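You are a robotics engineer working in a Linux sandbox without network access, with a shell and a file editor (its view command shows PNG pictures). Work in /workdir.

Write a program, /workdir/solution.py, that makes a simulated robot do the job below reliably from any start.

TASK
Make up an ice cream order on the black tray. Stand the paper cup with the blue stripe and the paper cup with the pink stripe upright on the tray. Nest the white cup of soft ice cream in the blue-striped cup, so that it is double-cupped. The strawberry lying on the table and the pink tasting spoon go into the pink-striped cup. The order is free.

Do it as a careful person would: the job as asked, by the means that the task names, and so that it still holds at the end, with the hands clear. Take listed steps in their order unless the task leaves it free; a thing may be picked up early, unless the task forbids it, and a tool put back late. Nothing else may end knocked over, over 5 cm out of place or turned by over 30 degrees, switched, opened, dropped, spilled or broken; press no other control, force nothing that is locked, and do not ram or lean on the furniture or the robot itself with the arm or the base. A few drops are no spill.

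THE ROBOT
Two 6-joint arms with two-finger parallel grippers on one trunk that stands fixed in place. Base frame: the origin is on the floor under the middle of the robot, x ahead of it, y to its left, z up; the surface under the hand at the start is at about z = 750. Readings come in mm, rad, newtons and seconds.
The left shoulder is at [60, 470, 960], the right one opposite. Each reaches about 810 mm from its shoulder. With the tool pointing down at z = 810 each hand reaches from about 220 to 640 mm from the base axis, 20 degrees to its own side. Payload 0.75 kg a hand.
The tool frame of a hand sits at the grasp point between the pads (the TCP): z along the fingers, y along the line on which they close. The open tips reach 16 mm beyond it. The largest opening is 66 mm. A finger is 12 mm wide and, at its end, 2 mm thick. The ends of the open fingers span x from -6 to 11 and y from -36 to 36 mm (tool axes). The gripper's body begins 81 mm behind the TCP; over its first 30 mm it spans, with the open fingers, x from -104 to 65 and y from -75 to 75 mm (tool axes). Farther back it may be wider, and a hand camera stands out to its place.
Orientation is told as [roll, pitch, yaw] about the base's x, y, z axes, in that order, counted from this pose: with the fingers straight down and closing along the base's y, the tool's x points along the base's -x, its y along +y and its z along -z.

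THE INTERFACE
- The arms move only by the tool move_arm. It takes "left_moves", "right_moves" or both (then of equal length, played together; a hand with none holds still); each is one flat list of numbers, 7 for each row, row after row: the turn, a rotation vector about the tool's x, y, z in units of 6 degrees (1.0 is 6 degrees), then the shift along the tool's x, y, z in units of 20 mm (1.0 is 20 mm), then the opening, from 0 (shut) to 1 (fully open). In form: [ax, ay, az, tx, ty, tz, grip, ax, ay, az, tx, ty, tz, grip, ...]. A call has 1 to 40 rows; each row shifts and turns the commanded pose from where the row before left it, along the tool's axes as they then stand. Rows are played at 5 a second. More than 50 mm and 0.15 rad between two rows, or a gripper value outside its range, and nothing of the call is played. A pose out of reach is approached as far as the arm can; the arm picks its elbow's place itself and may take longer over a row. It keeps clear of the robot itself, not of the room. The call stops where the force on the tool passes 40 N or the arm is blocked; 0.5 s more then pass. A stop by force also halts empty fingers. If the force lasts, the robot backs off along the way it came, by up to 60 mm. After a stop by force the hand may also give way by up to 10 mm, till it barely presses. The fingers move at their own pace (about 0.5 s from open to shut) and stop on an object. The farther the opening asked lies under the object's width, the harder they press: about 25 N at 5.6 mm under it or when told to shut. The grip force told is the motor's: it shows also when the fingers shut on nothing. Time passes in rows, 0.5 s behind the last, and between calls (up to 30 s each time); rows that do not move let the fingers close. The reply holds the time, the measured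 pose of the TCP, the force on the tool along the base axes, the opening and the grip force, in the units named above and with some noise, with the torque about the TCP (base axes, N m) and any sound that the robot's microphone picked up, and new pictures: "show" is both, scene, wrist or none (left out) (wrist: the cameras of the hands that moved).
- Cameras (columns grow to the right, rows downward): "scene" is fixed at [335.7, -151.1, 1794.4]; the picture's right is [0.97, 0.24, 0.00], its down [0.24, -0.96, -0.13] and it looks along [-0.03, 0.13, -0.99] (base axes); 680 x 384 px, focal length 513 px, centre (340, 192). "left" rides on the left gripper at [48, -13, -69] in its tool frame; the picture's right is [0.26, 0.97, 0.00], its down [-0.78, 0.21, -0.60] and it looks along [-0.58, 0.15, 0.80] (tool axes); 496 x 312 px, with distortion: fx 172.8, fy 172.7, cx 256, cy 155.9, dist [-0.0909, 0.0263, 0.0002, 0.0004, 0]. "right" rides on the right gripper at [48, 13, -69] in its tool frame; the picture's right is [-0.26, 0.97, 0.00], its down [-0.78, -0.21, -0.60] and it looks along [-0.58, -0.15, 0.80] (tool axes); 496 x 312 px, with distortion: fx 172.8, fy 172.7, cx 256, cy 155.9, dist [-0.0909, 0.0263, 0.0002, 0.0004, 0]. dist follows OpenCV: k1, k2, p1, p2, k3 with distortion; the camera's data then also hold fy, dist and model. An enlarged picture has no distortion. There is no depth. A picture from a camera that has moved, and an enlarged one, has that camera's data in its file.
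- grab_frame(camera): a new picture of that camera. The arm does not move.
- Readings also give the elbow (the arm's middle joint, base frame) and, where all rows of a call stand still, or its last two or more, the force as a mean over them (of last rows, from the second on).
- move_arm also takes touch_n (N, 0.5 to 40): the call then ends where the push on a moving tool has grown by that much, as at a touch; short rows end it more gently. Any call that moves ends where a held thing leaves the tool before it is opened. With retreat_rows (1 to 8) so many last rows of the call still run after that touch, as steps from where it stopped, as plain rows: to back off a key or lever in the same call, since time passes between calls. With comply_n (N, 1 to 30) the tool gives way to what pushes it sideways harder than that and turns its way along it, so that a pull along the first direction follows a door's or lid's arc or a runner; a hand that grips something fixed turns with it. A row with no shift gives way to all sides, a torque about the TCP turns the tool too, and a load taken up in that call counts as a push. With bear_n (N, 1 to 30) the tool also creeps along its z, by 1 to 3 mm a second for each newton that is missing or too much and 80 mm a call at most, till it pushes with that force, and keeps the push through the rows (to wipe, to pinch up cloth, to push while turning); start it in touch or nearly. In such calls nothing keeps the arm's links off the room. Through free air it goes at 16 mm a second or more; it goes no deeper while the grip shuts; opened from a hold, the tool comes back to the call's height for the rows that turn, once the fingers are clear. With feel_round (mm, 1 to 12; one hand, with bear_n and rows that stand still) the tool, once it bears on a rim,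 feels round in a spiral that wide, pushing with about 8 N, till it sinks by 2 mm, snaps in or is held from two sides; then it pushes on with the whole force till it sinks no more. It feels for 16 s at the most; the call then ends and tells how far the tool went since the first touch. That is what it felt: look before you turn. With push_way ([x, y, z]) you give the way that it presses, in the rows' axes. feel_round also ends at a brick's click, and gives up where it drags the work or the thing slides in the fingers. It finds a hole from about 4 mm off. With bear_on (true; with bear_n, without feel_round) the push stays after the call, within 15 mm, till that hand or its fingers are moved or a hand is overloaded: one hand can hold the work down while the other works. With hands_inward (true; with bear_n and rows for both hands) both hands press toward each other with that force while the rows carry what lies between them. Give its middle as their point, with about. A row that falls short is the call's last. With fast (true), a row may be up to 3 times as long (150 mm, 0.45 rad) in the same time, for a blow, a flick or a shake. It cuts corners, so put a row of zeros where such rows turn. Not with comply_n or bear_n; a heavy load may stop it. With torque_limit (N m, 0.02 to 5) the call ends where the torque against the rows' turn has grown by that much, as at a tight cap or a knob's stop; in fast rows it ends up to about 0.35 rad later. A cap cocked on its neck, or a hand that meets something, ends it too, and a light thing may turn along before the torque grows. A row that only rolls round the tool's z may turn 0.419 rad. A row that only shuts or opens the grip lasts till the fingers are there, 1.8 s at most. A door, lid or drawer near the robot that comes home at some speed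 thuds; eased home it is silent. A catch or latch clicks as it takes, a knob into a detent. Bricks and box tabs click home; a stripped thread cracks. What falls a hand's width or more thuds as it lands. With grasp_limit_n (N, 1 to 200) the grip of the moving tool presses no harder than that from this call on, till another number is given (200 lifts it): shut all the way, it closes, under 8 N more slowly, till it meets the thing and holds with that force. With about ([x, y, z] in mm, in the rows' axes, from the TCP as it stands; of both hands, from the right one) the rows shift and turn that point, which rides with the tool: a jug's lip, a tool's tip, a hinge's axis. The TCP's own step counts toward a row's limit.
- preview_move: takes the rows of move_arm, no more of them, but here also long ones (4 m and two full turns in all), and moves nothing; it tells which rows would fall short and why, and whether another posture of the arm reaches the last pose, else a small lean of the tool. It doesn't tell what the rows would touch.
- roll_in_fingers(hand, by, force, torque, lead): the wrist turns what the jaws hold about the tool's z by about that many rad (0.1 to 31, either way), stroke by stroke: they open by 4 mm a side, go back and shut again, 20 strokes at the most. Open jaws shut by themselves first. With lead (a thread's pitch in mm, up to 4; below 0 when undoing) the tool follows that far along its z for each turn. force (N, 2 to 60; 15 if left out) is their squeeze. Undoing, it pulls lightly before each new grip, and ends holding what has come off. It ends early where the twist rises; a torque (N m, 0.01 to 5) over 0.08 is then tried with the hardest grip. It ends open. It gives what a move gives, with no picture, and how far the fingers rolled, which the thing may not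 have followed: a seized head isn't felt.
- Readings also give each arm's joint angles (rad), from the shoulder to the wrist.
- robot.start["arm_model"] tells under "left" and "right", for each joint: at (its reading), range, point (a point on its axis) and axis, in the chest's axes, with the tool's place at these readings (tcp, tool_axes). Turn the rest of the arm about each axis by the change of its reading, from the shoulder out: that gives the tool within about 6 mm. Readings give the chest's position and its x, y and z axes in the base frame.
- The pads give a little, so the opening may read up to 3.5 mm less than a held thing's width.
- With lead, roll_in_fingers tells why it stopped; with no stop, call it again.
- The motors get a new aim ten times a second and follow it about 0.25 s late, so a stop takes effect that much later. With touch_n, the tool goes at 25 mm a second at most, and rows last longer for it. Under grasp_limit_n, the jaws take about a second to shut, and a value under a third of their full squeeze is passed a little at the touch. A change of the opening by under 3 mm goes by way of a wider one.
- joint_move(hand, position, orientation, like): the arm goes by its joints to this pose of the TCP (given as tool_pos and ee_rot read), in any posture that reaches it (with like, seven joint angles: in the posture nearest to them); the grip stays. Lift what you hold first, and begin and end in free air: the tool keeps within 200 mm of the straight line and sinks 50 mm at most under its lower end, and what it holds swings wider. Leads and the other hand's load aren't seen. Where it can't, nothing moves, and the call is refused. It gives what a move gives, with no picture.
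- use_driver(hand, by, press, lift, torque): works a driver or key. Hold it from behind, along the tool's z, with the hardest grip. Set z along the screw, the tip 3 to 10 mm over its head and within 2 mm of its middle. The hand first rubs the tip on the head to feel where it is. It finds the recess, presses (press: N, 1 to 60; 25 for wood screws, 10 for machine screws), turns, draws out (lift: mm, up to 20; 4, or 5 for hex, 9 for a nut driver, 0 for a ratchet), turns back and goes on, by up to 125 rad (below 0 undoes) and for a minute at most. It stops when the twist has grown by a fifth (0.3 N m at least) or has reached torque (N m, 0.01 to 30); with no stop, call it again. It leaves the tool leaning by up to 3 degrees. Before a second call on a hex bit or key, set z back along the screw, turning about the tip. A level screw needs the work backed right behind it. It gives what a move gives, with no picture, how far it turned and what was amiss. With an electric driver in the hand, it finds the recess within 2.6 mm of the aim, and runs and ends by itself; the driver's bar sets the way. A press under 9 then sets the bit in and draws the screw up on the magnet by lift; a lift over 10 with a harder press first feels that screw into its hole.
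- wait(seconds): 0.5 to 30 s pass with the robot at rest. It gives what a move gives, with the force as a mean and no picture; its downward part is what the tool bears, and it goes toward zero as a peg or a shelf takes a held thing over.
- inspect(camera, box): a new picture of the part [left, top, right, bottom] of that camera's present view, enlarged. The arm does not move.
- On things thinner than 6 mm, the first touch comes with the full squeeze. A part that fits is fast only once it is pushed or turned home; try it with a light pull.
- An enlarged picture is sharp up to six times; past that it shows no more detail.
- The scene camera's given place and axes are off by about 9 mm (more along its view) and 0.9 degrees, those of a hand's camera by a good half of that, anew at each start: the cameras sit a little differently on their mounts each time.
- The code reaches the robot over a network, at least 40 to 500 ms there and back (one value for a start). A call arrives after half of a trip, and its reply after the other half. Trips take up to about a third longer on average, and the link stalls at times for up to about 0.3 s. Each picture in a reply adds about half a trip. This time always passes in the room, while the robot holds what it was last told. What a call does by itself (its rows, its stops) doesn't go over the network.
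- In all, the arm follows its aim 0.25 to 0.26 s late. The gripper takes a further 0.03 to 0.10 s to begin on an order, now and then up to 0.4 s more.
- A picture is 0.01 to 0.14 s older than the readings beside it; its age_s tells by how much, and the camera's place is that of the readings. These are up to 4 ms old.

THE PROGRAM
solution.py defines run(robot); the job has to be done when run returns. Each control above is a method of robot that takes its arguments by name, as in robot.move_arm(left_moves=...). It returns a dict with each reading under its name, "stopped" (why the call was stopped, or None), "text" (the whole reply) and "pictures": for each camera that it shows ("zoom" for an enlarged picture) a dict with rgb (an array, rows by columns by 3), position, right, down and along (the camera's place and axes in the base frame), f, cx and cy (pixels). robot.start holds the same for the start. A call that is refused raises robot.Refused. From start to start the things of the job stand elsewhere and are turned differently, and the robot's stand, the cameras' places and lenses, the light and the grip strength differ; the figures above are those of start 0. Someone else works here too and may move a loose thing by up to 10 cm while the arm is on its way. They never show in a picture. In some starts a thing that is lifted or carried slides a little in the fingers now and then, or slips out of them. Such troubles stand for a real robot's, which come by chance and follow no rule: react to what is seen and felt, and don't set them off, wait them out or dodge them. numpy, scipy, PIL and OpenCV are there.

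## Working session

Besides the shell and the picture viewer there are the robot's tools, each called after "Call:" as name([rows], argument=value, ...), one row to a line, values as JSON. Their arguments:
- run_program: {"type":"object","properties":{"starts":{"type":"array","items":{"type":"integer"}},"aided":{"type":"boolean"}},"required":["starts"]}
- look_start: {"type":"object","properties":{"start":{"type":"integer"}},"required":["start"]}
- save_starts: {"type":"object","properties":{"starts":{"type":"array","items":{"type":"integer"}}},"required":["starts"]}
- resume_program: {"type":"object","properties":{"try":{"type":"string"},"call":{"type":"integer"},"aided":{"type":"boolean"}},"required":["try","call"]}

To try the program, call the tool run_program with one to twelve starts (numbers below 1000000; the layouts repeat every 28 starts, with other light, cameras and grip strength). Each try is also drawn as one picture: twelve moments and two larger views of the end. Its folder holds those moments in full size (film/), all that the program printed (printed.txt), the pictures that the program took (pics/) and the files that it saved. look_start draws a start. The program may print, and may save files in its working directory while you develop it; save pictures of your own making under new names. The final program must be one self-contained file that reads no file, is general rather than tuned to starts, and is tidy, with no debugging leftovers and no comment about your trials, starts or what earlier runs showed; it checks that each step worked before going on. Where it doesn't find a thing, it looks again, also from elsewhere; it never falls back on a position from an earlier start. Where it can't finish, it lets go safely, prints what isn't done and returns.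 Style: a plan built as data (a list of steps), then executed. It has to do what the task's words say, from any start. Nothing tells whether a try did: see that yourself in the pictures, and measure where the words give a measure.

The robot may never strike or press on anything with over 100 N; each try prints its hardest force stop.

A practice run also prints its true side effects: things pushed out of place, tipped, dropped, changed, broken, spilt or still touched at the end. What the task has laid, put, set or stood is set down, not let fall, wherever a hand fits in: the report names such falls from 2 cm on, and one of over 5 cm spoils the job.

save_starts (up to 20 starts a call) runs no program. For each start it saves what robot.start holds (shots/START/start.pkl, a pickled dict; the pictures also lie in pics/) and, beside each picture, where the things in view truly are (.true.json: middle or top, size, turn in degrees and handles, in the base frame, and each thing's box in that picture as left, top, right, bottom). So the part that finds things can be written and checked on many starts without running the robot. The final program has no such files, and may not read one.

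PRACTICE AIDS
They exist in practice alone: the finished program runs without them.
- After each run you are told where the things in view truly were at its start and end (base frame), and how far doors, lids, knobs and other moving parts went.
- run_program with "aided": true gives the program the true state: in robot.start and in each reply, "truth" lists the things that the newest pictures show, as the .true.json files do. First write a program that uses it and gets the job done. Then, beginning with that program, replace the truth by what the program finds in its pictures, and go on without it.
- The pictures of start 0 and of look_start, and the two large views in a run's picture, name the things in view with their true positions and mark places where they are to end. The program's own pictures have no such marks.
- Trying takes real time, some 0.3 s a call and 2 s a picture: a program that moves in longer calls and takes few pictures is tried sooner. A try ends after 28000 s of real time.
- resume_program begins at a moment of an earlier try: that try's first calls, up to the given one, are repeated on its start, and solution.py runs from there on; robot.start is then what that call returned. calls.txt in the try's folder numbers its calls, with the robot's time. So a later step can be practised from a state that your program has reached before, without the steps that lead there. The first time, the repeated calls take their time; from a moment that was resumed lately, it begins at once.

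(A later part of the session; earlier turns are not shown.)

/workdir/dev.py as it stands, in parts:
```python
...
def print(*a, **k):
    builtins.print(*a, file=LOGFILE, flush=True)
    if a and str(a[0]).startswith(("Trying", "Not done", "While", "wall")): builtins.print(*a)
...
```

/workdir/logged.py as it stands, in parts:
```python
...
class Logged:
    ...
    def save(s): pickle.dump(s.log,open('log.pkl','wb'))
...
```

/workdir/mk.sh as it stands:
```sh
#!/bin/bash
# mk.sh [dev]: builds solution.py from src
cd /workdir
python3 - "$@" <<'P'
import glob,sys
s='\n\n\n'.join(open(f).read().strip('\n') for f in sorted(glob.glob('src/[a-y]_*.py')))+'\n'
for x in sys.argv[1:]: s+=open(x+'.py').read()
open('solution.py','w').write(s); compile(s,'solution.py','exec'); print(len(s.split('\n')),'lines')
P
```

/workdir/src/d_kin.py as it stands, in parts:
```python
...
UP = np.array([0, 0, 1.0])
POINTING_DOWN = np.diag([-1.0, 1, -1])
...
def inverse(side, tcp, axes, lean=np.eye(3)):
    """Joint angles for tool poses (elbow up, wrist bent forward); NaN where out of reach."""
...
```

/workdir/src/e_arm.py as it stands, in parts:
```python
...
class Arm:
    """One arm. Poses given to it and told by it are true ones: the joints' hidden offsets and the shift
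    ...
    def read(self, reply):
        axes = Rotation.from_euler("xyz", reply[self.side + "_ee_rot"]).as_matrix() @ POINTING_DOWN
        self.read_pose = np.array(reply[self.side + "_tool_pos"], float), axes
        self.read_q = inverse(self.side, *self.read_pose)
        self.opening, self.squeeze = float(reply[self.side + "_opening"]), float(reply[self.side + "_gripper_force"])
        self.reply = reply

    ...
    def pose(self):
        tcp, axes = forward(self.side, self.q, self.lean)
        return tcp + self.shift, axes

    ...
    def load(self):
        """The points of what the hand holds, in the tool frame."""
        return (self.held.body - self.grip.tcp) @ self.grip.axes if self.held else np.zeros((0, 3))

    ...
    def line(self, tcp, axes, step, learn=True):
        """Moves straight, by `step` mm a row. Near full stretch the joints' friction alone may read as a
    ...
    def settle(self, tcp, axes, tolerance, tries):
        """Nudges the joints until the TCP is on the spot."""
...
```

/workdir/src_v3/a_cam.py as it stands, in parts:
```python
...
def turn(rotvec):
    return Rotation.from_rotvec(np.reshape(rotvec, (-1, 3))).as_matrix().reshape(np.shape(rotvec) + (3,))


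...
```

```bash
cd /workdir && ls runs/025_start208/film runs/025_start208/pics | head -40; sed -n 160,172p runs/025_start208/calls.txt | cut -c1-250; grep -n "RADIUS\|WALL_SLOPE\|NESTING" src/f_see.py | head; grep -h "fingers 57\|fingers 5[0-9]:\|fingers 66" runs/025*/log.txt | cut -c1-110 | head -60; python3 - <<'P'
import pickle
L=pickle.load(open('runs/025_start208/log.pkl','rb'))
for k in range(161,169):
    n,a,r=L[k-1]; print(k, r['right_tool_pos'], r['right_ee_rot'], r['right_contact_force'], r['right_ft_torque'], r['right_opening'])
P
```

```text
runs/025_start208/film:
00_0s.png
01_29s.png
02_62s.png
03_90s.png
04_110s.png
05_148s.png
06_196s.png
07_228s.png
08_282s.png
09_345s.png
10_457s.png
11_564s.png

runs/025_start208/pics:
000_left.json
000_left.png
000_right.json
000_right.png
000_scene.json
000_scene.png
003_scene.json
003_scene.png
004_zoom.json
004_zoom.png
007_left.json
007_left.png
010_left.json
010_left.png
014_right.json
014_right.png
020_right.json
020_right.png
022_right.json
022_right.png
032_right.json
032_right.png
033_scene.json
033_scene.png
036_right.json
160 348.2 s move_arm
161 349.7 s move_arm
162 351.7 s move_arm
163 352.6 s move_arm
164 354.1 s move_arm
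165 355.0 s move_arm
166 356.6 s move_arm
167 358.2 s move_arm
168 360.8 s move_arm
169 361.7 s move_arm
170 364.8 s move_arm
171 365.6 s move_arm
172 369.6 s move_arm
1:CUP_HEIGHT, FOOT_RADIUS, WALL_SLOPE, RIM_RADIUS, BEAD = 72.2, 24.2, 0.15, 35.2, 1.2
2:NESTING, STRIPE_HEIGHT = 26.0, 48.0
54:    feet, top = feet[:, None], CUP_HEIGHT + NESTING * (kind == "double")
57:    side = np.arccos(np.clip((FOOT_RADIUS + WALL_SLOPE * offset[..., 2]) / away, -1, 1))
60:    lines = [(circle(RIM_RADIUS, top, facing + arc * np.linspace(-1, 1, count + 1)), "ridge"),
61:             (circle(FOOT_RADIUS, 0.0, facing + side * np.linspace(-1, 1, count // 4 + 1)), "edge"),
62:             *((circle(FOOT_RADIUS + WALL_SLOPE * heights, heights, facing + s * side), "edge") for s in (-1, 1))]
64:        lines.append((circle(RIM_RADIUS, CUP_HEIGHT, facing + side * np.linspace(-1, 1, count // 2 + 1)), "ridge"))
    c116 fingers 66: opening 66.2 squeeze 0.2 tcp [ 554.5 -145.7  920.8] tilt 28 stretch 516
    c124 fingers 57: opening 62.5 squeeze 10.0 tcp [ 297.3 -237.5  810.8] tilt 55 stretch 464
    c141 fingers 58: opening 61.4 squeeze 12.4 tcp [ 578.9 -119.2  842.5] tilt 55 stretch 481
    c143 fingers 66: opening 66.1 squeeze 0.0 tcp [ 579.9 -118.7  843.9] tilt 56 stretch 481
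    c117 fingers 66: opening 65.9 squeeze 0.0 tcp [ 537. -118.  877.] tilt 28 stretch 520
    c124 fingers 57: opening 62.0 squeeze 11.2 tcp [ 269.3 -206.4  810.3] tilt 55 stretch 484
    c147 fingers 66: opening 66.0 squeeze 0.2 tcp [573.1 -74.7 841.9] tilt 55 stretch 507
    c129 fingers 57: opening 62.8 squeeze 10.1 tcp [ 377.1 -141.1  811.8] tilt 55 stretch 475
    c144 fingers 59: opening 60.8 squeeze 14.3 tcp [464.9  22.2 841.3] tilt 55 stretch 510
    c146 fingers 66: opening 65.8 squeeze 0.1 tcp [465.2  22.3 842.2] tilt 55 stretch 511
    c124 fingers 66: opening 65.7 squeeze 0.1 tcp [ 467.5 -149.4  894.9] tilt 8 stretch 521
    c133 fingers 57: opening 62.2 squeeze 9.5 tcp [ 243.9 -360.2  810. ] tilt 55 stretch 291
    c152 fingers 66: opening 65.9 squeeze 0.3 tcp [ 441.4 -155.3  842.2] tilt 55 stretch 406
    c132 fingers 66: opening 66.1 squeeze 0.0 tcp [ 478.8 -162.8  876.9] tilt 8 stretch 518
    c142 fingers 57: opening 62.0 squeeze 9.9 tcp [ 249.7 -308.9  809.8] tilt 55 stretch 320
    c155 fingers 58: opening 60.5 squeeze 10.3 tcp [ 444.1 -167.8  841.2] tilt 55 stretch 407
    c157 fingers 66: opening 66.2 squeeze 0.1 tcp [ 444.7 -166.4  842.7] tilt 56 stretch 407
    c125 fingers 66: opening 65.7 squeeze 0.0 tcp [458.6 -35.7 912.5] tilt 28 stretch 509
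    c132 fingers 57: opening 63.2 squeeze 9.6 tcp [ 362.9 -227.7  810.9] tilt 54 stretch 438
    c148 fingers 66: opening 66.0 squeeze 0.4 tcp [449.4  -2.  847.3] tilt 57 stretch 488
    c138 fingers 66: opening 65.5 squeeze 0.1 tcp [ 494.6 -139.1  900.4] tilt 16 stretch 513
    c145 fingers 57: opening 62.4 squeeze 10.9 tcp [ 390.1 -119.9  810.7] tilt 55 stretch 491
    c158 fingers 66: opening 65.8 squeeze 0.1 tcp [ 548.9 -114.1  842.2] tilt 55 stretch 460
    c126 fingers 66: opening 66.1 squeeze 0.1 tcp [ 514.2 -208.9  905.5] tilt 16 stretch 507
    c133 fingers 57: opening 62.7 squeeze 9.8 tcp [ 290.3 -244.4  811.2] tilt 55 stretch 457
    c150 fingers 59: opening 62.7 squeeze 9.9 tcp [ 537.9 -144.8  839. ] tilt 55 stretch 503
    c152 fingers 66: opening 65.8 squeeze 0.1 tcp [ 538.3 -144.7  841.7] tilt 55 stretch 503
    c140 fingers 66: opening 65.8 squeeze 0.0 tcp [ 507.2 -107.6  911.5] tilt 28 stretch 498
    c148 fingers 57: opening 62.3 squeeze 10.2 tcp [ 320.4 -256.3  810.7] tilt 55 stretch 391
    c162 fingers 66: opening 66.0 squeeze 0.0 tcp [562.  -85.5 842.5] tilt 55 stretch 492
    c140 fingers 66: opening 65.7 squeeze 0.1 tcp [ 477.4 -125.   877. ] tilt 5 stretch 539
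    c147 fingers 57: opening 62.9 squeeze 9.9 tcp [ 357.3 -337.2  811.4] tilt 54 stretch 397
    c159 fingers 59: opening 60.5 squeeze 8.7 tcp [459.2 -74.2 841.7] tilt 55 stretch 484
    c161 fingers 66: opening 65.9 squeeze 0.0 tcp [459.3 -74.1 842. ] tilt 55 stretch 484
    c163 fingers 66: opening 66.0 squeeze 0.0 tcp [ 447.2 -105.8  906.1] tilt 17 stretch 511
    c172 fingers 57: opening 63.1 squeeze 10.0 tcp [ 395.6 -224.7  811.7] tilt 55 stretch 479
    c188 fingers 59: opening 61.6 squeeze 12.3 tcp [ 524.6 -114.2  840.9] tilt 55 stretch 452
    c190 fingers 66: opening 66.1 squeeze 0.0 tcp [ 525.1 -114.5  842.2] tilt 55 stretch 452
    c140 fingers 66: opening 65.8 squeeze 0.0 tcp [ 527.  -123.5  881.6] tilt 16 stretch 536
    c149 fingers 57: opening 62.7 squeeze 10.3 tcp [ 394.5 -308.9  809.9] tilt 55 stretch 397
    c164 fingers 59: opening 60.5 squeeze 9.8 tcp [ 509.7 -105.8  840.8] tilt 56 stretch 491
    c166 fingers 66: opening 66.0 squeeze 0.1 tcp [ 510.1 -105.2  841.9] tilt 56 stretch 491
161 [497.9, -101.7, 885.2] [-0.04, -0.918, 1.655] [7.6, 2.3, -7.2] [-0.09, 0.11, 0.26] 62.7
162 [495.5, -100.8, 830.0] [-0.043, -0.925, 1.669] [0.9, -0.9, 4.5] [0.08, 0.16, 0.31] 62.7
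163 [495.2, -101.5, 827.4] [-0.042, -0.92, 1.667] [2.5, 1.1, -3.2] [-0.08, -0.03, -0.06] 62.7
164 [494.7, -100.9, 828.6] [-0.039, -0.925, 1.665] [-2.8, -0.4, -2.5] [-0.02, -0.12, -0.28] 60.5
165 [494.6, -100.9, 828.6] [-0.039, -0.923, 1.665] [0.8, -0.3, -1.1] [-0.07, -0.02, -0.03] 60.4
166 [495.1, -100.3, 829.7] [-0.043, -0.927, 1.67] [-3.7, -2.2, -0.3] [0.02, -0.19, -0.25] 66.0
167 [496.0, -150.3, 834.9] [-0.052, -0.92, 1.681] [14.4, 5.0, -8.5] [-0.11, -0.16, -0.35] 65.9
168 [510.7, -226.6, 925.8] [-0.044, -0.906, 1.67] [-0.7, 1.6, -8.0] [0.0, -0.2, -0.28] 65.9
```

```bash
cd /workdir && cat src/f_see.py | sed -n 1,175p
```

```text
CUP_HEIGHT, FOOT_RADIUS, WALL_SLOPE, RIM_RADIUS, BEAD = 72.2, 24.2, 0.15, 35.2, 1.2
NESTING, STRIPE_HEIGHT = 26.0, 48.0
WORKSPACE = np.array([[170.0, -650], [850, 650]])
AROUND = np.linspace(0, 2 * np.pi, 24, endpoint=False)


def circle(radius, z, angles):
    return np.stack(np.broadcast_arrays(radius * np.cos(angles), radius * np.sin(angles), z), -1)


class Edges:
    """A view's edges at one blur, for matching outlines against them. An outline scores less where less
    than the share `enough` of it is in sight."""

    def __init__(self, view, blur, enough=0.75):
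        self.view, self.blur, self.enough = view, blur, enough
        image = cv2.GaussianBlur(brightness(view), (0, 0), blur)
        slope = np.dstack([cv2.Sobel(image, -1, 1, 0), cv2.Sobel(image, -1, 0, 1)]) * blur / 8
        self.field = slope / np.sqrt((slope ** 2).sum(2, keepdims=True) + 0.02 ** 2)
        red, blue = np.moveaxis(tints(view), -1, 0)
        self.glare = np.float32(view.rgb[..., 1] >= 248)
        self.cream = np.float32(np.clip((-blue - 0.06) / 0.06, 0, 1) * (red < 0.19) * (view.rgb.max(2) > 80) * (1 - self.glare))

    def match(self, lines):
        """How well the edges follow each of N outlines. Each line is (corners of shape (N, M, 3), kind): an
        "edge" of either sense, a bright "ridge", the border of something "dark" on its left, or "plain" paper."""
        total = length_in_all = length_seen = 0
        for corners, kind in lines:
            uv = self.view.pixels(corners).astype(np.float32)
            way, middle = np.diff(uv, axis=1), (uv[:, 1:] + uv[:, :-1]) / 2
            length = np.linalg.norm(way, axis=-1) + 1e-6
            left = way[..., ::-1] * np.float32([1, -1]) / length[..., None]
            if kind == "ridge":
                distance = np.linalg.norm(corners[:, :1] - self.view.place, axis=-1, keepdims=True)
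                half = np.hypot(BEAD * self.view.matrix[0, 0] / distance, self.blur + 0.3).astype(np.float32)
                right_side, left_side = ((self.at(middle + s * half * left) * left).sum(-1) for s in (-1, 1))
                agreement = 0.7 * right_side * np.abs(right_side) - 0.3 * left_side * np.abs(left_side)
            else:
                edge = self.at(middle)
                across = (edge * left).sum(-1)
                agreement = -across * np.abs(across) if kind == "dark" else 2 * (kind == "edge") * across ** 2 - (edge ** 2).sum(-1)
            seen = length * cv2.remap(self.view.usable, middle, None, cv2.INTER_NEAREST)
            total = total + (agreement * seen).sum(1)
            length_in_all, length_seen = length_in_all + length.sum(1), length_seen + seen.sum(1)
        return total / np.maximum(length_seen, self.enough * length_in_all)

    def at(self, pixels):
        return cv2.remap(self.field, pixels, None, cv2.INTER_LINEAR)


def cup_outline(view, feet, count, kind, attitudes=np.eye(3)):
    """The lines that cups with their feet at `feet` (N, 3) show to a view. Their kind is "empty", "full" of
    ice cream, or "double": with a full cup nested in them."""
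    feet, top = feet[:, None], CUP_HEIGHT + NESTING * (kind == "double")
    offset = (view.place - feet) @ attitudes
    facing, away = np.arctan2(offset[..., 1], offset[..., 0]), np.linalg.norm(offset[..., :2], axis=-1)
    side = np.arccos(np.clip((FOOT_RADIUS + WALL_SLOPE * offset[..., 2]) / away, -1, 1))
    arc = np.clip(np.pi / 2 + (8 if kind == "empty" else 0.8) * (offset[..., 2] - top) / away, np.pi / 2, np.pi)
    heights = np.linspace(0, 0.85 * CUP_HEIGHT, count // 4 + 1) * np.minimum(side, 1)
    lines = [(circle(RIM_RADIUS, top, facing + arc * np.linspace(-1, 1, count + 1)), "ridge"),
             (circle(FOOT_RADIUS, 0.0, facing + side * np.linspace(-1, 1, count // 4 + 1)), "edge"),
             *((circle(FOOT_RADIUS + WALL_SLOPE * heights, heights, facing + s * side), "edge") for s in (-1, 1))]
    if kind == "double":
        lines.append((circle(RIM_RADIUS, CUP_HEIGHT, facing + side * np.linspace(-1, 1, count // 2 + 1)), "ridge"))
    return [(feet + corners @ np.swapaxes(attitudes, -1, -2), sort) for corners, sort in lines]


def climb(score, start, steps, rounds=3):
    """The best parameters near `start` on ever finer grids, and their score."""
    grid = np.stack(np.meshgrid(*[np.arange(-3, 4) * step if step else [0] for step in steps]), -1).reshape(-1, len(steps))
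    for k in range(rounds):
        scores = score(start + grid / 2.5 ** k)
        start = start + grid[scores.argmax()] / 2.5 ** k
    return start, scores.max()


def tints(view):
    """Per pixel, how much redder than green and how much bluer than green it is than the grey cloth."""
    if view.tints is None:
        image = np.log(cv2.GaussianBlur(view.rgb.astype(np.float32), (0, 0), 0.6) + 12)
        tint = image[..., ::2] - image[..., 1:2]
        light = cv2.GaussianBlur(view.rgb.max(2), (0, 0), 1.5)
        cloth = level_grid((200, -650), (850, 650), TABLE, 6.0)
        values, seen = view.sample(np.dstack([tint, light.astype(np.float32)]), cloth)
        seen &= (values[..., 2] > 70) & (values[..., 2] < 245)
        weights = view.grain(cloth)[seen] ** -2.0
        chosen = np.searchsorted(np.cumsum(weights), np.linspace(0, 0.999, 1000) * weights.sum())
        view.tints = tint - (np.median(values[seen][chosen, :2], axis=0) if seen.any() else 0)
    return view.tints


def colour_mask(view, colour):
    red, blue = np.moveaxis(tints(view), -1, 0)
    light = view.rgb.max(2)
    return (view.usable > 0) & {
        "red": (red > 0.6) & (blue < 0.25 * red) & (blue > -0.3 * red),
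        "pink": (red > 0.17) & (blue > 0.2 * red) & (blue < 0.9 * red) & (light > 60),
        "blue": (red < -0.15) & (blue > 0.1),
        "green": (red < -0.05) & (blue < -0.25)}[colour]


def share_of(view, image, points):
    """For each row of points (N, M, 3), the image's mean over those that the view shows."""
    values, seen = view.sample(image, points)
    return (values * seen).sum(1) / np.maximum(seen.sum(1), 0.6 * points.shape[1])


def cup_score(edges, feet, kind, count):
    """How well cups of a kind at these feet agree with a picture, in outline and filling."""
    lines = cup_outline(edges.view, feet, count, kind)
    rim = lines[0][0][:, ::count // 10] - feet[:, None]
    swirl = feet[:, None] + np.concatenate([rim * [0.72, 0.72, 1] + 6 * UP, rim[:, ::2] * [0.3, 0.3, 1] + 15 * UP], 1)
    outline = edges.match(lines)
    creamy = share_of(edges.view, edges.cream, swirl) / np.maximum(1 - share_of(edges.view, edges.glare, swirl), 0.3)
    return outline - np.maximum(creamy - 0.25, 0) if kind == "empty" else (outline + 0.25) * np.minimum(creamy / 0.8, 1)


def fit_cup(edges, foot, kind, step):
    """The foot near a guess at which a cup scores best, and the score."""
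    near = np.linalg.norm(foot - edges.view.place) < 1.8 * edges.view.matrix[0, 0]
    return climb(lambda feet: cup_score(edges, feet, kind, 60) - 0.002 * (feet[:, 2] - foot[2]) ** 2, foot, [step, step, 0.8 * near])


def fit_held_cup(view, foot, attitude, pivot, kind):
    """Foot, attitude and score of a cup that may have slid and swung in the fingers, whose tips are at `pivot`
    in its own frame and close along its y. An empty one is seen from above, which doesn't show a swing."""
    full = kind == "full"

    def posed(x):
        attitudes = attitude @ turn(np.insert(x[:, 3:], 2, 0, 1))
        return foot + (pivot + x[:, :3]) @ attitude.T - attitudes @ pivot, attitudes

    def improve(edges, start, steps):
        def score(x):
            feet, attitudes = posed(x)
            lines, middles = cup_outline(view, feet, 40, kind, attitudes), (feet + 40 * attitudes[..., 2])[:, None]
            inside = [(middles + (1 - 0.05 * edges.blur) * (corners - middles), "plain") for corners, _ in lines[1:]]
            return edges.match(lines) + 0.6 * full * edges.match(inside) - ((x / [50, 12, 50, 0.5, 1.2]) ** 2).sum(1)
        return climb(score, start, np.multiply(steps, [1, 1, 1, full, full]), 2)

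    coarse, fine = Edges(view, 2.5, 0.5), Edges(view, 1.2, 0.5)
    starts = [np.zeros(5), *(improve(coarse, np.zeros(5), [3, 0, 3, *swing])[0] for swing in ((0, 0), (0.04, 0.1)))]
    x, _ = max((improve(fine, start, [0.8, 0, 0.8, 0, 0.02]) for start in starts), key=lambda fit: fit[1])
    for steps in ([0.6, 0.6, 0, 0.015, 0], [0, 0.4, 0.5, 0.01, 0], [0.5, 0, 0.5, 0, 0.012]):
        x, score = improve(fine, x, steps)
    feet, attitudes = posed(x[None])
    return feet[0], attitudes[0], score


def find_cups(view, middle, reach, z, kind):
    """Upright cups of a kind that stand at height z within `reach` of `middle`: (foot, score) pairs, the
    best first."""
    grain = np.linalg.norm(np.append(middle, z + CUP_HEIGHT) - view.place) / view.matrix[0, 0]
    step = max(3.0, 1.5 * grain)
    grid = level_grid(np.maximum(middle - reach, WORKSPACE[0]), np.minimum(middle + reach, WORKSPACE[1]), z, step)
    coarse, fine = Edges(view, np.clip(0.55 * step / grain, 0.8, 2.5)), Edges(view, 0.9)
    scores = np.array([cup_score(coarse, row, kind, 20) for row in grid])
    peaks = np.argwhere((scores == ndimage.maximum_filter(scores, 5)) & (scores > 0.15))
    found = [fit_cup(fine, grid[peak], kind, step / 2) for peak in sorted(map(tuple, peaks), key=lambda peak: -scores[peak])[:16]]
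    found.sort(key=lambda cup: -cup[1])
    return [cup for k, cup in enumerate(found) if all(np.linalg.norm(cup[0] - other[0]) > 60 for other in found[:k])]


def is_stripe(tint, colour):
    red, blue = tint[..., 0], tint[..., 1]
    return (red > 0.2) & (blue > 0.15 * red) if colour == "pink" else (red < -0.17) & (blue > 0.1)


def stripe_colour(view, foot):
    """The colour of the stripe on a cup, "pink" or "blue"; None if it is neither or out of sight."""
    offset = view.place - foot
    if np.linalg.norm(offset[:2]) < 0.55 * (offset[2] - STRIPE_HEIGHT):
        return None
    facing = np.arctan2(offset[1], offset[0]) + np.linspace(-0.6, 0.6, 13)
    tint, seen = view.sample(tints(view), foot + circle(31.5, STRIPE_HEIGHT + np.array([[-3], [0], [3]]), facing))
```

```bash
cd /workdir && cp solution.py sol_dev_keep.py && cat > solution.py <<'P'
import pickle, numpy as np
from PIL import Image
def run(robot):
    L = pickle.load(open('/workdir/runs/025_start208/log.pkl', 'rb'))
    shots = []
    def snap(tag):
        r = robot.grab_frame(camera='right')
        shots.append(r['pictures']['right']['rgb'])
        print(tag, [(t['name'][:6], t['centre'], t['tilt']) for t in r.get('truth', []) if 'blue' in t['name'] or 'white' in t['name']])
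    snap('start')
    for k in range(163, 169):
        n, a, _ = L[k - 1]
        rows = np.reshape(a['right_moves'], (-1, 7))
        for part in ([rows] if k != 167 else rows[:, None]):
            r = robot.move_arm(**{**a, 'right_moves': part.ravel().tolist()})
            print(k, r['right_tool_pos'], r['right_opening'], r['right_gripper_force'])
            snap(k)
    shots += [0 * shots[0]] * (12 - len(shots))
    Image.fromarray(np.vstack([np.hstack(shots[i:i + 4]) for i in (0, 4, 8)])).save('probe.png')
P
```

```text
(no output)
```

Call:
resume_program(try="025_start208", call=162, aided=true)

```text
start 208: the program ran to its end; ended at 364 s after 21 calls; force stops 0; side effects: none; picture: runs/026_start208/film.png
truly, at the start (base frame, mm): blue striped paper cup middle [229.0, -146.0, 786.0], turned -52.0 degrees; serving tray middle [472.0, -69.0, 758.0], turned -84.0 degrees; small white ice cream cup middle [393.0, -311.0, 804.0], turned 158.0 degrees; pink striped paper cup middle [311.0, 147.0, 786.0], turned -63.0 degrees; strawberry middle [532.0, 109.0, 765.0], turned -82.0 degrees; tasting spoon middle [265.0, -45.0, 752.0], turned -153.0 degrees; marker pen middle [500.0, -320.0, 759.0], turned -85.0 degrees
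truly, at the end (base frame, mm): blue striped paper cup middle [506.0, -101.0, 790.0], turned -149.0 degrees; serving tray middle [473.0, -70.0, 758.0], turned -84.0 degrees; small white ice cream cup middle [506.0, -101.0, 833.0], turned -64.0 degrees; pink striped paper cup middle [399.0, -56.0, 790.0], turned 135.0 degrees; strawberry middle [396.0, -47.0, 776.0], turned -90.0 degrees; tasting spoon middle [380.0, -60.0, 808.0], turned -33.0 degrees; marker pen middle [500.0, -320.0, 759.0], turned -85.0 degrees; data lead plug middle [578.0, -365.0, 753.0], turned -165.0 degrees; paper cup middle [505.0, 540.0, 786.0], turned -40.0 degrees; paper cup middle [510.0, 640.0, 786.0], turned -90.0 degrees; green striped paper cup middle [615.0, 540.0, 786.0], turned 160.0 degrees; grey data lead middle [879.0, -395.0, 752.0]; paper cup middle [620.0, 640.0, 786.0], turned 110.0 degrees
start [('blue s', [506.0, -96.0, 788.0], 0), ('small ', [505.0, -96.0, 836.0], 0)]
163 [495.1, -100.0, 828.5] 62.5 11.3
163 [('blue s', [506.0, -96.0, 788.0], 0), ('small ', [505.0, -96.0, 836.0], 1)]
164 [494.6, -101.0, 827.6] 61.2 13.0
164 [('blue s', [505.0, -97.0, 788.0], 0), ('small ', [504.0, -97.0, 835.0], 0)]
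165 [494.7, -100.8, 827.9] 61.2 13.4
165 [('blue s', [505.0, -96.0, 788.0], 0), ('small ', [505.0, -97.0, 835.0], 0)]
166 [495.2, -99.6, 830.5] 65.9 0.0
166 [('blue s', [505.0, -97.0, 790.0], 1), ('small ', [505.0, -96.0, 833.0], 0)]
167 [495.4, -109.5, 831.6] 65.9 0.1
167 [('blue s', [506.0, -101.0, 790.0], 0), ('small ', [506.0, -101.0, 833.0], 1)]
167 [495.0, -119.8, 831.0] 65.9 0.2
167 [('blue s', [506.0, -101.0, 790.0], 0), ('small ', [506.0, -101.0, 833.0], 0)]
167 [494.5, -130.1, 832.1] 65.9 0.2
167 [('blue s', [506.0, -101.0, 790.0], 0), ('small ', [506.0, -101.0, 833.0], 0)]
167 [494.1, -138.1, 833.7] 65.9 0.1
167 [('blue s', [506.0, -101.0, 790.0], 0), ('small ', [506.0, -101.0, 833.0], 0)]
167 [495.0, -147.9, 835.7] 65.9 0.1
167 [('blue s', [506.0, -101.0, 790.0], 0), ('small ', [506.0, -101.0, 833.0], 0)]
168 [512.0, -227.6, 926.4] 65.9 0.1
168 [('blue s', [506.0, -101.0, 790.0], 0), ('small ', [506.0, -101.0, 833.0], 0)]
```

```bash
cd /workdir && cp sol_dev_keep.py solution.py && cat src/c_mount.py; grep -n "TRAY_SIZE" src/f_see.py | head -2; for r in runs/024* runs/025*; do echo -n "$r: "; grep -A3 "fingers 66" $r/log.txt | tail -n 60 | grep "white cup: found.*blue cup" | head -1 | cut -c1-150; done
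```

```text
# One finger's outline as the hand camera sees it (tool axes; y counts outward from the jaw's opening).
FINGER_OUTLINE = np.array([[-18.5, 4.5, -31.5], [-2.2, 0.2, 16.4], [7.5, 0.6, 16.4], [12.8, 12.1, -9.5]])


def read_at(image, pixels):
    return ndimage.map_coordinates(image, [pixels[..., 1], pixels[..., 0]], order=1, mode="nearest")


def fit_mount(view, image, place, axes, opening):
    """The hand camera's true place and axes in the tool frame, from the outline of the open fingers in
    `image`. `place` and `axes` are the nominal ones."""
    points, tangents, signs = [], [], []
    for sign in (-1, 1):
        corners = (FINGER_OUTLINE + [0, opening / 2, 0]) * [1, sign, 1]
        for a, b, count, skip in zip(corners, corners[1:], (16, 4, 12), (0.06, 0.25, 0.06)):
            points += list(a + np.linspace(skip, 1 - skip, count)[:, None] * (b - a))
            tangents += [(b - a) / np.linalg.norm(b - a)] * count
            signs += [[sign]] * count
    points, tangents, signs = np.array(points), np.array(tangents), np.array(signs)

    def outline(place, axes):
        at = view.pixels_of_local((points - place) @ axes)
        way = view.pixels_of_local((points + 0.1 * tangents - place) @ axes) - at
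        return at, way[..., ::-1] * [1, -1] * signs / np.linalg.norm(way, axis=-1, keepdims=True)

    image = cv2.GaussianBlur(np.minimum(image, 110).astype(np.float32), (0, 0), 0.7)
    soft = np.log(cv2.GaussianBlur(image, (0, 0), 1.5) + 1)
    sideways = np.arange(-10, 10.1)
    shifts = np.stack(np.meshgrid(sideways, sideways, np.arange(-24, 28, 2)), -1).reshape(-1, 3) @ axes.T
    at, outward = outline(place + shifts[:, None], axes)
    contrast = np.clip(read_at(soft, at + 3 * outward) - read_at(soft, at - 3 * outward), -0.5, 0.5)
    x = np.append(shifts[contrast.mean(1).argmax()], np.zeros(3))
    for width in (7, 5, 3):
        at, outward = outline(place + x[:3], turn(x[3:] / 150) @ axes)
        steps = np.arange(-width, width + 0.01, 0.25)
        slope = ndimage.gaussian_filter1d(read_at(image, at[:, None] + steps[:, None] * outward[:, None]), 2, order=1)
        peak = slope.argmax(1)
        clear = (peak > 0) & (peak < len(steps) - 1) & (slope.max(1) > 0.7)
        edge = at + steps[peak][:, None] * outward

        def misfit(x):
            off = ((outline(place + x[:3], turn(x[3:] / 150) @ axes)[0] - edge) * outward).sum(1)
            return np.append(off[clear] / 0.6, x[3:])

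        x = least_squares(misfit, x, loss="soft_l1").x
    return place + x[:3], turn(x[3:] / 150) @ axes
222:TRAY_SIZE, TRAY_RIM, TRAY_FLOOR = np.array([125.0, 80.0]), TABLE + 15, TABLE + 4
224:TRAY_OUTLINE = circle(1 / np.linalg.norm([np.cos(TRAY_ANGLES), np.sin(TRAY_ANGLES)], 14, axis=0), 0, TRAY_ANGLES) * [*TRAY_SIZE, 0]
runs/024_start168:       white cup: found [1.04] [ 475.7 -128.9  780. ] in blue cup  moved 1.6 err [ 2.7 -4.9] true [473.0, -124.0, 832.0] tilt 0 z [778.0, 886.0]
runs/024_start173:       white cup: found [0.92] [ 520.2 -126.6  780. ] in blue cup  moved 2.1 err [-3.8  2.4] true [524.0, -129.0, 833.0] tilt 0 z [779.0, 887.0]
runs/024_start183:       white cup: found [1.02] [ 545.3 -116.   780. ] in blue cup  moved 2.0 err [1.3 9. ] true [544.0, -125.0, 834.0] tilt 0 z [780.0, 888.0]
runs/024_start184:       white cup: found [0.77] [426.9 -25.4 780. ] in blue cup  moved 3.7 err [1.9 9.6] true [425.0, -35.0, 834.0] tilt 1 z [779.0, 889.0]
runs/024_start186:       white cup: found [1.11] [462.8 -98.  780. ] in blue cup  moved 3.4 err [ 1.8 -6. ] true [461.0, -92.0, 833.0] tilt 0 z [779.0, 888.0]
runs/024_start187:       white cup: found [0.93] [ 509.2 -247.6  780. ] in blue cup  moved 16.5 err [-2.8 -4.6] true [512.0, -243.0, 833.0] tilt 0 z [779.0, 887.0]
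runs/024_start188:       white cup: found [1.01] [513.  -70.7 780. ] in blue cup  moved 3.7 err [6.  2.3] true [507.0, -73.0, 833.0] tilt 0 z [779.0, 887.0]
runs/024_start189:       white cup: found [0.9] [479.5 -30.4 780. ] in blue cup  moved 6.0 err [5.5 7.6] true [474.0, -38.0, 833.0] tilt 0 z [779.0, 887.0]
runs/024_start190: runs/024_start191:       white cup: found [0.81] [652.2 204.9 780. ] in blue cup  moved 3.5 err [-2.8  0.9] true [655.0, 204.0, 833.0] tilt 0 z [779.0, 887.0]
runs/024_start192:       white cup: found [0.95] [ 443.1 -159.7  780. ] in blue cup  moved 2.1 err [ 4.1 -9.7] true [439.0, -150.0, 834.0] tilt 0 z [780.0, 888.0]
runs/024_start193:       white cup: found [1.03] [ 548. -109.  780.] in blue cup  moved 2.7 err [-7.  1.] true [555.0, -110.0, 833.0] tilt 0 z [779.0, 887.0]
runs/025_start194:       white cup: found [0.98] [ 588.  -119.1  780. ] in blue cup  moved 2.1 err [-2.   0.9] true [590.0, -120.0, 833.0] tilt 0 z [779.0, 887.0]
runs/025_start195:       white cup: found [0.78] [576.6 -68.5 780. ] in blue cup  moved 1.7 err [  1.6 -10.5] true [575.0, -58.0, 833.0] tilt 0 z [779.0, 887.0]
runs/025_start198:       white cup: found [1.0] [467.3  33.4 780. ] in blue cup  moved 2.9 err [-3.7 -8.6] true [471.0, 42.0, 833.0] tilt 0 z [779.0, 887.0]
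runs/025_start199:       white cup: found [0.94] [ 438.  -150.5  780. ] in blue cup  moved 5.4 err [1.  7.5] true [437.0, -158.0, 833.0] tilt 0 z [779.0, 887.0]
runs/025_start200:       white cup: found [1.02] [ 441.1 -157.3  780. ] in blue cup  moved 4.5 err [ 4.1 -5.3] true [437.0, -152.0, 833.0] tilt 0 z [779.0, 887.0]
runs/025_start202:       white cup: found [1.09] [459.6   1.7 780. ] in blue cup  moved 2.9 err [0.6 6.7] true [459.0, -5.0, 833.0] tilt 0 z [779.0, 887.0]
runs/025_start203:       white cup: found [1.04, 0.19] [ 552.9 -107.3  780. ] in blue cup  moved 2.6 err [0.9 2.7] true [552.0, -110.0, 833.0] tilt 0 z [779.0, 887.0]
runs/025_start204:       white cup: found [1.05] [ 541.9 -146.8  780. ] in blue cup  moved 6.5 err [-4.1 -3.8] true [546.0, -143.0, 833.0] tilt 0 z [779.0, 887.0]
runs/025_start205:       white cup: found [1.04] [563.  -78.4 780. ] in blue cup  moved 1.8 err [6.  0.6] true [557.0, -79.0, 833.0] tilt 0 z [779.0, 887.0]
runs/025_start206:       white cup: found [1.03] [468.2 -74.5 780. ] in blue cup  moved 1.9 err [-0.8  3.5] true [469.0, -78.0, 833.0] tilt 0 z [779.0, 888.0]
runs/025_start207:       white cup: found [0.84] [ 529.  -101.4  780. ] in blue cup  moved 3.5 err [-4.   4.6] true [533.0, -106.0, 832.0] tilt 0 z [778.0, 886.0]
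runs/025_start208: 
```

```bash
cd /workdir && python3 - <<'P'
import pickle,glob,numpy as np
np.set_printoptions(precision=1,suppress=True)
for r in sorted(glob.glob('runs/02[345]*')):
    try: V=pickle.load(open(r+'/views.pkl','rb'))
    except Exception as e: continue
    prev=None
    for v in V:
        t={x['name']:x for x in v['truth']}
        b,w=t.get('blue striped paper cup'),t.get('small white ice cream cup')
        if b and w:
            d=np.array(w['centre'])-b['centre']
            if prev is not None and np.hypot(*d[:2])<3 and 40<d[2]<46 and prev[1]:
                print(r, 'blue moved', np.array(b['centre'])-prev[0], 'tilt', b['tilt'], w['tilt']); break
            prev=(np.array(b['centre']), v.get('held')=='white cup' or prev is not None and prev[1])
P
```

```text
runs/023_start1 blue moved [ 4. -2.  0.] tilt 0 0
runs/023_start143 blue moved [-2. -5.  0.] tilt 0 0
runs/023_start152 blue moved [ 6. 22.  0.] tilt 0 0
runs/023_start17 blue moved [ 0. -1.  0.] tilt 0 0
runs/024_start168 blue moved [-1. -2.  0.] tilt 0 0
runs/024_start173 blue moved [ 2. -2.  0.] tilt 0 0
runs/024_start183 blue moved [-1. -2.  0.] tilt 0 0
runs/024_start184 blue moved [-2.  4.  0.] tilt 0 1
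runs/024_start186 blue moved [-2. -2.  0.] tilt 0 0
runs/024_start187 blue moved [ -2. -15.   0.] tilt 0 0
runs/024_start188 blue moved [-2. -2.  0.] tilt 0 0
runs/024_start189 blue moved [ 1. -3.  0.] tilt 0 0
runs/024_start190 blue moved [1. 3. 0.] tilt 0 0
runs/024_start191 blue moved [-4.  0.  0.] tilt 0 0
runs/024_start192 blue moved [-1.  2.  0.] tilt 0 0
runs/024_start193 blue moved [1. 0. 0.] tilt 0 0
runs/025_start194 blue moved [1. 0. 0.] tilt 0 0
runs/025_start195 blue moved [-1.  1.  0.] tilt 0 0
runs/025_start198 blue moved [-1.  3.  0.] tilt 0 0
runs/025_start199 blue moved [-2. -4.  0.] tilt 0 0
runs/025_start200 blue moved [-3.  2.  0.] tilt 0 0
runs/025_start202 blue moved [-3.  1.  0.] tilt 0 0
runs/025_start203 blue moved [-2. -3.  0.] tilt 0 0
runs/025_start204 blue moved [-8.  2.  0.] tilt 0 0
runs/025_start205 blue moved [-1.  0.  0.] tilt 0 0
runs/025_start206 blue moved [-2.  0.  0.] tilt 0 0
runs/025_start207 blue moved [ 0. -1.  0.] tilt 0 0
```

```bash
cd /workdir && cat > relprobe.py <<'P'

import pickle
np.set_printoptions(precision=1, suppress=True, linewidth=200)
def arm_at(robot, runname, N):
    L = pickle.load(open(f'/workdir/runs/{runname}/log.pkl', 'rb'))[:N]
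    side = 'left' if 'left_moves' in L[-1][1] else 'right'
    robot.start.setdefault('pictures', {}).update(robot.grab_frame(camera=side)['pictures'])
    arm = Arm(robot, side)
    for n, a, r in L:
        if n == 'joint_move' and a['hand'] == side:
            tcp, axes = np.array(a['position']), Rotation.from_euler('xyz', a['orientation']).as_matrix() @ POINTING_DOWN
        for row in np.reshape(a.get(side + '_moves', []), (-1, 7)):
            tcp, axes = tcp + axes @ row[3:6] * 20, axes @ turn(np.radians(row[:3] * 6)); arm.width = row[6] * 66
    arm.command = tcp, axes
    V = [v for v in pickle.load(open(f'/workdir/runs/{runname}/views.pkl', 'rb')) if v['name'].endswith(side) and int(v['name'].split()[1][1:]) <= N][-1]
    r = L[int(V['name'].split()[1][1:]) - 1][2]
    rq = inverse(side, np.array(r[side + '_tool_pos']), Rotation.from_euler('xyz', r[side + '_ee_rot']).as_matrix() @ POINTING_DOWN)
    arm.offsets = inverse(side, *V['pose']) - rq
    arm.push = inverse(side, *arm.command) - arm.read_q
    return arm
def run(robot):
    runname, N, rise, slope, stepwise = eval(open('/workdir/variant.txt').read())
    arm = arm_at(robot, runname, N); out = []
    def snap(tag):
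        r = robot.grab_frame(camera='scene' if tag == 'end' else arm.side)
        out.append(f"{tag} {arm.pose[0] - tcp} " + ' '.join(f"{t['name'][:1]}{t['centre']}t{t['tilt']}" for t in r.get('truth', []) if 'blue s' in t['name'] or 'white' in t['name']))
    tcp, axes = arm.pose; back = -axes[:, 2] * [1, 1, 0]; back /= np.linalg.norm(back)
    snap(f'start {tcp}')
    if rise: arm.settle(tcp + rise * UP, axes, 0.7, 4); snap('risen')
    for d in (stepwise or [48]):
        arm.line(tcp + rise * UP + d * (back + slope * UP), axes, 10); snap(d)
    print('\n'.join(out))
P
./mk.sh relprobe; echo "'025_start208',166,0,0.125,None" > variant.txt
```

```text
1751 lines
```

Call:
resume_program(try="025_start208", call=166, aided=true)

```text
start 208: the program ran to its end; ended at 358 s after 4 calls; force stops 0; side effects: none; picture: runs/027_start208/film.png
truly, at the start (base frame, mm): blue striped paper cup middle [229.0, -146.0, 786.0], turned -52.0 degrees; serving tray middle [472.0, -69.0, 758.0], turned -84.0 degrees; small white ice cream cup middle [393.0, -311.0, 804.0], turned 158.0 degrees; pink striped paper cup middle [311.0, 147.0, 786.0], turned -63.0 degrees; strawberry middle [532.0, 109.0, 765.0], turned -82.0 degrees; tasting spoon middle [265.0, -45.0, 752.0], turned -153.0 degrees; marker pen middle [500.0, -320.0, 759.0], turned -85.0 degrees
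truly, at the end (base frame, mm): blue striped paper cup middle [503.0, -100.0, 790.0], turned -124.0 degrees; serving tray middle [473.0, -70.0, 758.0], turned -84.0 degrees; small white ice cream cup middle [503.0, -100.0, 833.0], turned -40.0 degrees; pink striped paper cup middle [399.0, -56.0, 790.0], turned 135.0 degrees; strawberry middle [396.0, -48.0, 776.0], turned -90.0 degrees; tasting spoon middle [380.0, -60.0, 808.0], turned -33.0 degrees; marker pen middle [500.0, -320.0, 759.0], turned -85.0 degrees; data lead plug middle [578.0, -365.0, 753.0], turned -165.0 degrees; paper cup middle [505.0, 540.0, 786.0], turned -40.0 degrees; paper cup middle [510.0, 640.0, 786.0], turned -90.0 degrees; green striped paper cup middle [615.0, 540.0, 786.0], turned 160.0 degrees; paper cup middle [620.0, 640.0, 786.0], turned 110.0 degrees
start [ 511.  -104.5  842.8] [0. 0. 0.] b[505.0, -97.0, 790.0]t0 s[505.0, -97.0, 833.0]t0
48 [ -1.9 -49.3   6.3] b[503.0, -100.0, 790.0]t0 s[503.0, -100.0, 833.0]t0
```

```bash
cd /workdir && echo "'025_start208',166,3,0.25,[4,8,12,16,24,48]" > variant.txt
```

```text
(no output)
```

Call:
resume_program(try="025_start208", call=166, aided=true)

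```text
start 208: the program ran to its end; ended at 366 s after 19 calls; force stops 0; side effects: none; picture: runs/028_start208/film.png
truly, at the start (base frame, mm): blue striped paper cup middle [229.0, -146.0, 786.0], turned -52.0 degrees; serving tray middle [472.0, -69.0, 758.0], turned -84.0 degrees; small white ice cream cup middle [393.0, -311.0, 804.0], turned 158.0 degrees; pink striped paper cup middle [311.0, 147.0, 786.0], turned -63.0 degrees; strawberry middle [532.0, 109.0, 765.0], turned -82.0 degrees; tasting spoon middle [265.0, -45.0, 752.0], turned -153.0 degrees; marker pen middle [500.0, -320.0, 759.0], turned -85.0 degrees
truly, at the end (base frame, mm): blue striped paper cup middle [504.0, -100.0, 790.0], turned -139.0 degrees; serving tray middle [473.0, -70.0, 758.0], turned -84.0 degrees; small white ice cream cup middle [504.0, -100.0, 834.0], turned -56.0 degrees; pink striped paper cup middle [399.0, -56.0, 790.0], turned 135.0 degrees; strawberry middle [396.0, -47.0, 776.0], turned -90.0 degrees; tasting spoon middle [381.0, -60.0, 808.0], turned -33.0 degrees; marker pen middle [500.0, -320.0, 759.0], turned -85.0 degrees; data lead plug middle [578.0, -365.0, 753.0], turned -165.0 degrees; paper cup middle [505.0, 540.0, 786.0], turned -40.0 degrees; paper cup middle [510.0, 640.0, 786.0], turned -90.0 degrees; green striped paper cup middle [615.0, 540.0, 786.0], turned 160.0 degrees; paper cup middle [620.0, 640.0, 786.0], turned 110.0 degrees
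start [ 511.  -104.5  842.8] [0. 0. 0.] b[505.0, -97.0, 790.0]t0 s[505.0, -97.0, 833.0]t0
risen [0.  0.2 4.4] b[505.0, -97.0, 790.0]t0 s[505.0, -97.0, 833.0]t1
4 [-0.9 -3.8  4.1] b[504.0, -98.0, 790.0]t0 s[504.0, -98.0, 833.0]t0
8 [-1.4 -8.9  6. ] b[504.0, -99.0, 790.0]t0 s[504.0, -99.0, 833.0]t0
12 [ -1.6 -12.5   6.5] b[504.0, -99.0, 790.0]t0 s[504.0, -99.0, 833.0]t0
16 [ -3.  -16.9   4.4] b[504.0, -99.0, 790.0]t0 s[504.0, -99.0, 833.0]t0
24 [ -2.1 -24.9  10.3] b[504.0, -100.0, 790.0]t0 s[504.0, -100.0, 834.0]t0
48 [ -2.2 -47.7  16.6] b[504.0, -100.0, 790.0]t0 s[504.0, -100.0, 834.0]t0
```

```bash
cd /workdir && echo "'025_start208',166,6,0.25,[4,8,12,16,24,48]" > variant.txt
```

```text
(no output)
```

Call:
resume_program(try="025_start208", call=166, aided=true)

```text
start 208: the program ran to its end; ended at 366 s after 19 calls; force stops 0; side effects: served cup is still touched; picture: runs/029_start208/film.png
truly, at the start (base frame, mm): blue striped paper cup middle [229.0, -146.0, 786.0], turned -52.0 degrees; serving tray middle [472.0, -69.0, 758.0], turned -84.0 degrees; small white ice cream cup middle [393.0, -311.0, 804.0], turned 158.0 degrees; pink striped paper cup middle [311.0, 147.0, 786.0], turned -63.0 degrees; strawberry middle [532.0, 109.0, 765.0], turned -82.0 degrees; tasting spoon middle [265.0, -45.0, 752.0], turned -153.0 degrees; marker pen middle [500.0, -320.0, 759.0], turned -85.0 degrees
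truly, at the end (base frame, mm): blue striped paper cup middle [502.0, -126.0, 796.0], turned -139.0 degrees; serving tray middle [473.0, -70.0, 758.0], turned -84.0 degrees; small white ice cream cup middle [503.0, -141.0, 840.0], turned -50.0 degrees; pink striped paper cup middle [399.0, -56.0, 790.0], turned 135.0 degrees; strawberry middle [396.0, -48.0, 776.0], turned -90.0 degrees; tasting spoon middle [380.0, -60.0, 808.0], turned -33.0 degrees; marker pen middle [500.0, -320.0, 759.0], turned -85.0 degrees; data lead plug middle [578.0, -365.0, 753.0], turned -165.0 degrees; paper cup middle [505.0, 540.0, 786.0], turned -40.0 degrees; paper cup middle [510.0, 640.0, 786.0], turned -90.0 degrees; green striped paper cup middle [615.0, 540.0, 786.0], turned 160.0 degrees; paper cup middle [620.0, 640.0, 786.0], turned 110.0 degrees
start [ 511.  -104.5  842.8] [0. 0. 0.] b[505.0, -97.0, 790.0]t0 s[505.0, -97.0, 833.0]t0
risen [-0.8 -0.5  4.9] b[504.0, -97.0, 790.0]t0 s[504.0, -97.0, 833.0]t0
4 [-2.3 -4.2  4.9] b[503.0, -101.0, 790.0]t0 s[502.0, -101.0, 833.0]t0
8 [-2.3 -8.9  5.4] b[503.0, -105.0, 790.0]t0 s[503.0, -106.0, 834.0]t1
12 [ -1.1 -13.    7.9] b[505.0, -109.0, 793.0]t1 s[504.0, -110.0, 836.0]t1
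16 [ -0.7 -16.2  10. ] b[505.0, -112.0, 795.0]t1 s[505.0, -113.0, 838.0]t1
24 [ -2.3 -24.9   8.4] b[503.0, -118.0, 791.0]t4 s[503.0, -121.0, 836.0]t3
48 [ -2.6 -47.9  15. ] b[502.0, -126.0, 796.0]t19 s[503.0, -141.0, 840.0]t17
```

```bash
cd /workdir && echo "'025_start208',166,-2,0.0,[4,8,12,16,24,48]" > variant.txt
```

```text
(no output)
```

Call:
resume_program(try="025_start208", call=166, aided=true)

```text
start 208: the program ran to its end; ended at 366 s after 19 calls; force stops 0; side effects: served cup is still touched; paper cup is still touched; tasting spoon does not stay where it was left; served cup does not stay where it was left; picture: runs/030_start208/film.png
truly, at the start (base frame, mm): blue striped paper cup middle [229.0, -146.0, 786.0], turned -52.0 degrees; serving tray middle [472.0, -69.0, 758.0], turned -84.0 degrees; small white ice cream cup middle [393.0, -311.0, 804.0], turned 158.0 degrees; pink striped paper cup middle [311.0, 147.0, 786.0], turned -63.0 degrees; strawberry middle [532.0, 109.0, 765.0], turned -82.0 degrees; tasting spoon middle [265.0, -45.0, 752.0], turned -153.0 degrees; marker pen middle [500.0, -320.0, 759.0], turned -85.0 degrees
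truly, at the end (base frame, mm): blue striped paper cup middle [506.0, -121.0, 797.0], turned -149.0 degrees; serving tray middle [473.0, -70.0, 758.0], turned -84.0 degrees; small white ice cream cup middle [504.0, -144.0, 834.0], turned -56.0 degrees; pink striped paper cup middle [399.0, -57.0, 790.0], turned 135.0 degrees; strawberry middle [396.0, -48.0, 776.0], turned -90.0 degrees; tasting spoon middle [381.0, -60.0, 808.0], turned -33.0 degrees; marker pen middle [500.0, -320.0, 759.0], turned -85.0 degrees; data lead plug middle [578.0, -365.0, 753.0], turned -165.0 degrees; paper cup middle [505.0, 540.0, 786.0], turned -40.0 degrees; paper cup middle [510.0, 640.0, 786.0], turned -90.0 degrees; green striped paper cup middle [615.0, 540.0, 786.0], turned 160.0 degrees; paper cup middle [620.0, 640.0, 786.0], turned 110.0 degrees
start [ 511.  -104.5  842.8] [0. 0. 0.] b[505.0, -97.0, 790.0]t0 s[505.0, -97.0, 833.0]t0
risen [0.7 0.4 0.2] b[505.0, -97.0, 790.0]t0 s[505.0, -96.0, 833.0]t0
4 [-0.7 -1.8 -2.2] b[504.0, -98.0, 789.0]t2 s[503.0, -99.0, 831.0]t2
8 [-3.7 -8.8 -0.3] b[502.0, -102.0, 792.0]t7 s[501.0, -106.0, 834.0]t7
12 [-3.8 -9.7  0.9] b[503.0, -102.0, 792.0]t7 s[501.0, -106.0, 835.0]t7
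16 [ -3.  -13.2  -0.1] b[503.0, -103.0, 792.0]t9 s[502.0, -110.0, 834.0]t9
24 [ -2.5 -20.4  -0.5] b[504.0, -107.0, 793.0]t13 s[502.0, -117.0, 834.0]t14
48 [ -0.2 -49.3  -0.6] b[506.0, -121.0, 797.0]t32 s[505.0, -144.0, 834.0]t32
```

```bash
cd /workdir && grep -h -B1 -A1 "fingers 66" runs/023_start152/log.txt runs/024_start187/log.txt runs/025_start204/log.txt | grep fingers | cut -c1-120; grep -h "white cup" runs/023_start152/log.txt runs/024_start187/log.txt | grep "holds\|in place" | cut -c1-190; echo "'025_start208',166,0,0.55,None" > variant.txt
```

```text
    c132 fingers 66: opening 65.6 squeeze 0.1 tcp [ 498.2 -172.5  902.6] tilt 15 stretch 507
    c162 fingers 66: opening 65.9 squeeze 0.0 tcp [ 508.2 -100.   840.9] tilt 57 stretch 500
    c133 fingers 66: opening 65.3 squeeze 0.1 tcp [ 469.5 -190.8  870.6] tilt 9 stretch 501
    c162 fingers 66: opening 65.8 squeeze 0.0 tcp [ 510.4 -241.   842.2] tilt 55 stretch 442
    c126 fingers 66: opening 66.1 squeeze 0.1 tcp [ 514.2 -208.9  905.5] tilt 16 stretch 507
    c150 fingers 59: opening 62.7 squeeze 9.9 tcp [ 537.9 -144.8  839. ] tilt 55 stretch 503
    c152 fingers 66: opening 65.8 squeeze 0.1 tcp [ 538.3 -144.7  841.7] tilt 55 stretch 503
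      in place white cup: True (array([-3.9,  1.7,  2.4]), 0.73) [ -4.9 -13.1]
  [45 c141] holds white cup: True s0.32 d[ 3.3 -0.3  3.8] r[-0.  1.] refit [-4.7 -0.  -4.1] turn 1 op 61.8 sq 10.9 tcp [ 383.3 -315.8  843.2] model-true [ -3.1 -16.6   2.4] tilt 1 vs 2
  [48 c150] holds white cup: True s0.48 d[-1.1 -0.5 -0.6] r[-1.  0.] refit [0. 0. 0.] turn 0 op 61.8 sq 11.1 tcp [ 507.5 -101.3  896.8] model-true [-3.6 -7.6  6.3] tilt 0 vs 0
  [52 c157] holds white cup: True s0.48 d[-2.3  0.3  0.4] r[0. 2.] refit [0. 0. 0.] turn 0 op 61.3 sq 9.5 tcp [ 505.8 -100.1  898.9] model-true [-3.3 -8.5  6.4] tilt 2 vs 0
      in place white cup: True (array([-1.5,  2.6,  1.6]), 0.74) [-5.2 -2.6]
  [41 c145] holds white cup: True s0.40 d[ 0.5 -0.4  1.4] r[-1.  2.] refit [0. 0. 0.] turn 0 op 61.7 sq 9.9 tcp [ 324.9 -366.5  843.3] model-true [-4.6 -4.8 -0.3] tilt 0 vs 1
  [44 c151] holds white cup: True s0.52 d[0.4 0.3 2.8] r[ 0. -0.] refit [-0.2  0.1 -2.8] turn 0 op 61.6 sq 10.3 tcp [ 506.2 -242.2  899.5] model-true [-2.6 -3.6  0.8] tilt 0 vs 1
  [45 c154] holds white cup: True s0.51 d[-0.   0.3 -0.5] r[0. 2.] refit [0. 0. 0.] turn 0 op 61.6 sq 10.7 tcp [ 506.9 -242.1  898. ] model-true [-3.5 -4.1  1.2] tilt 1 vs 0
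```

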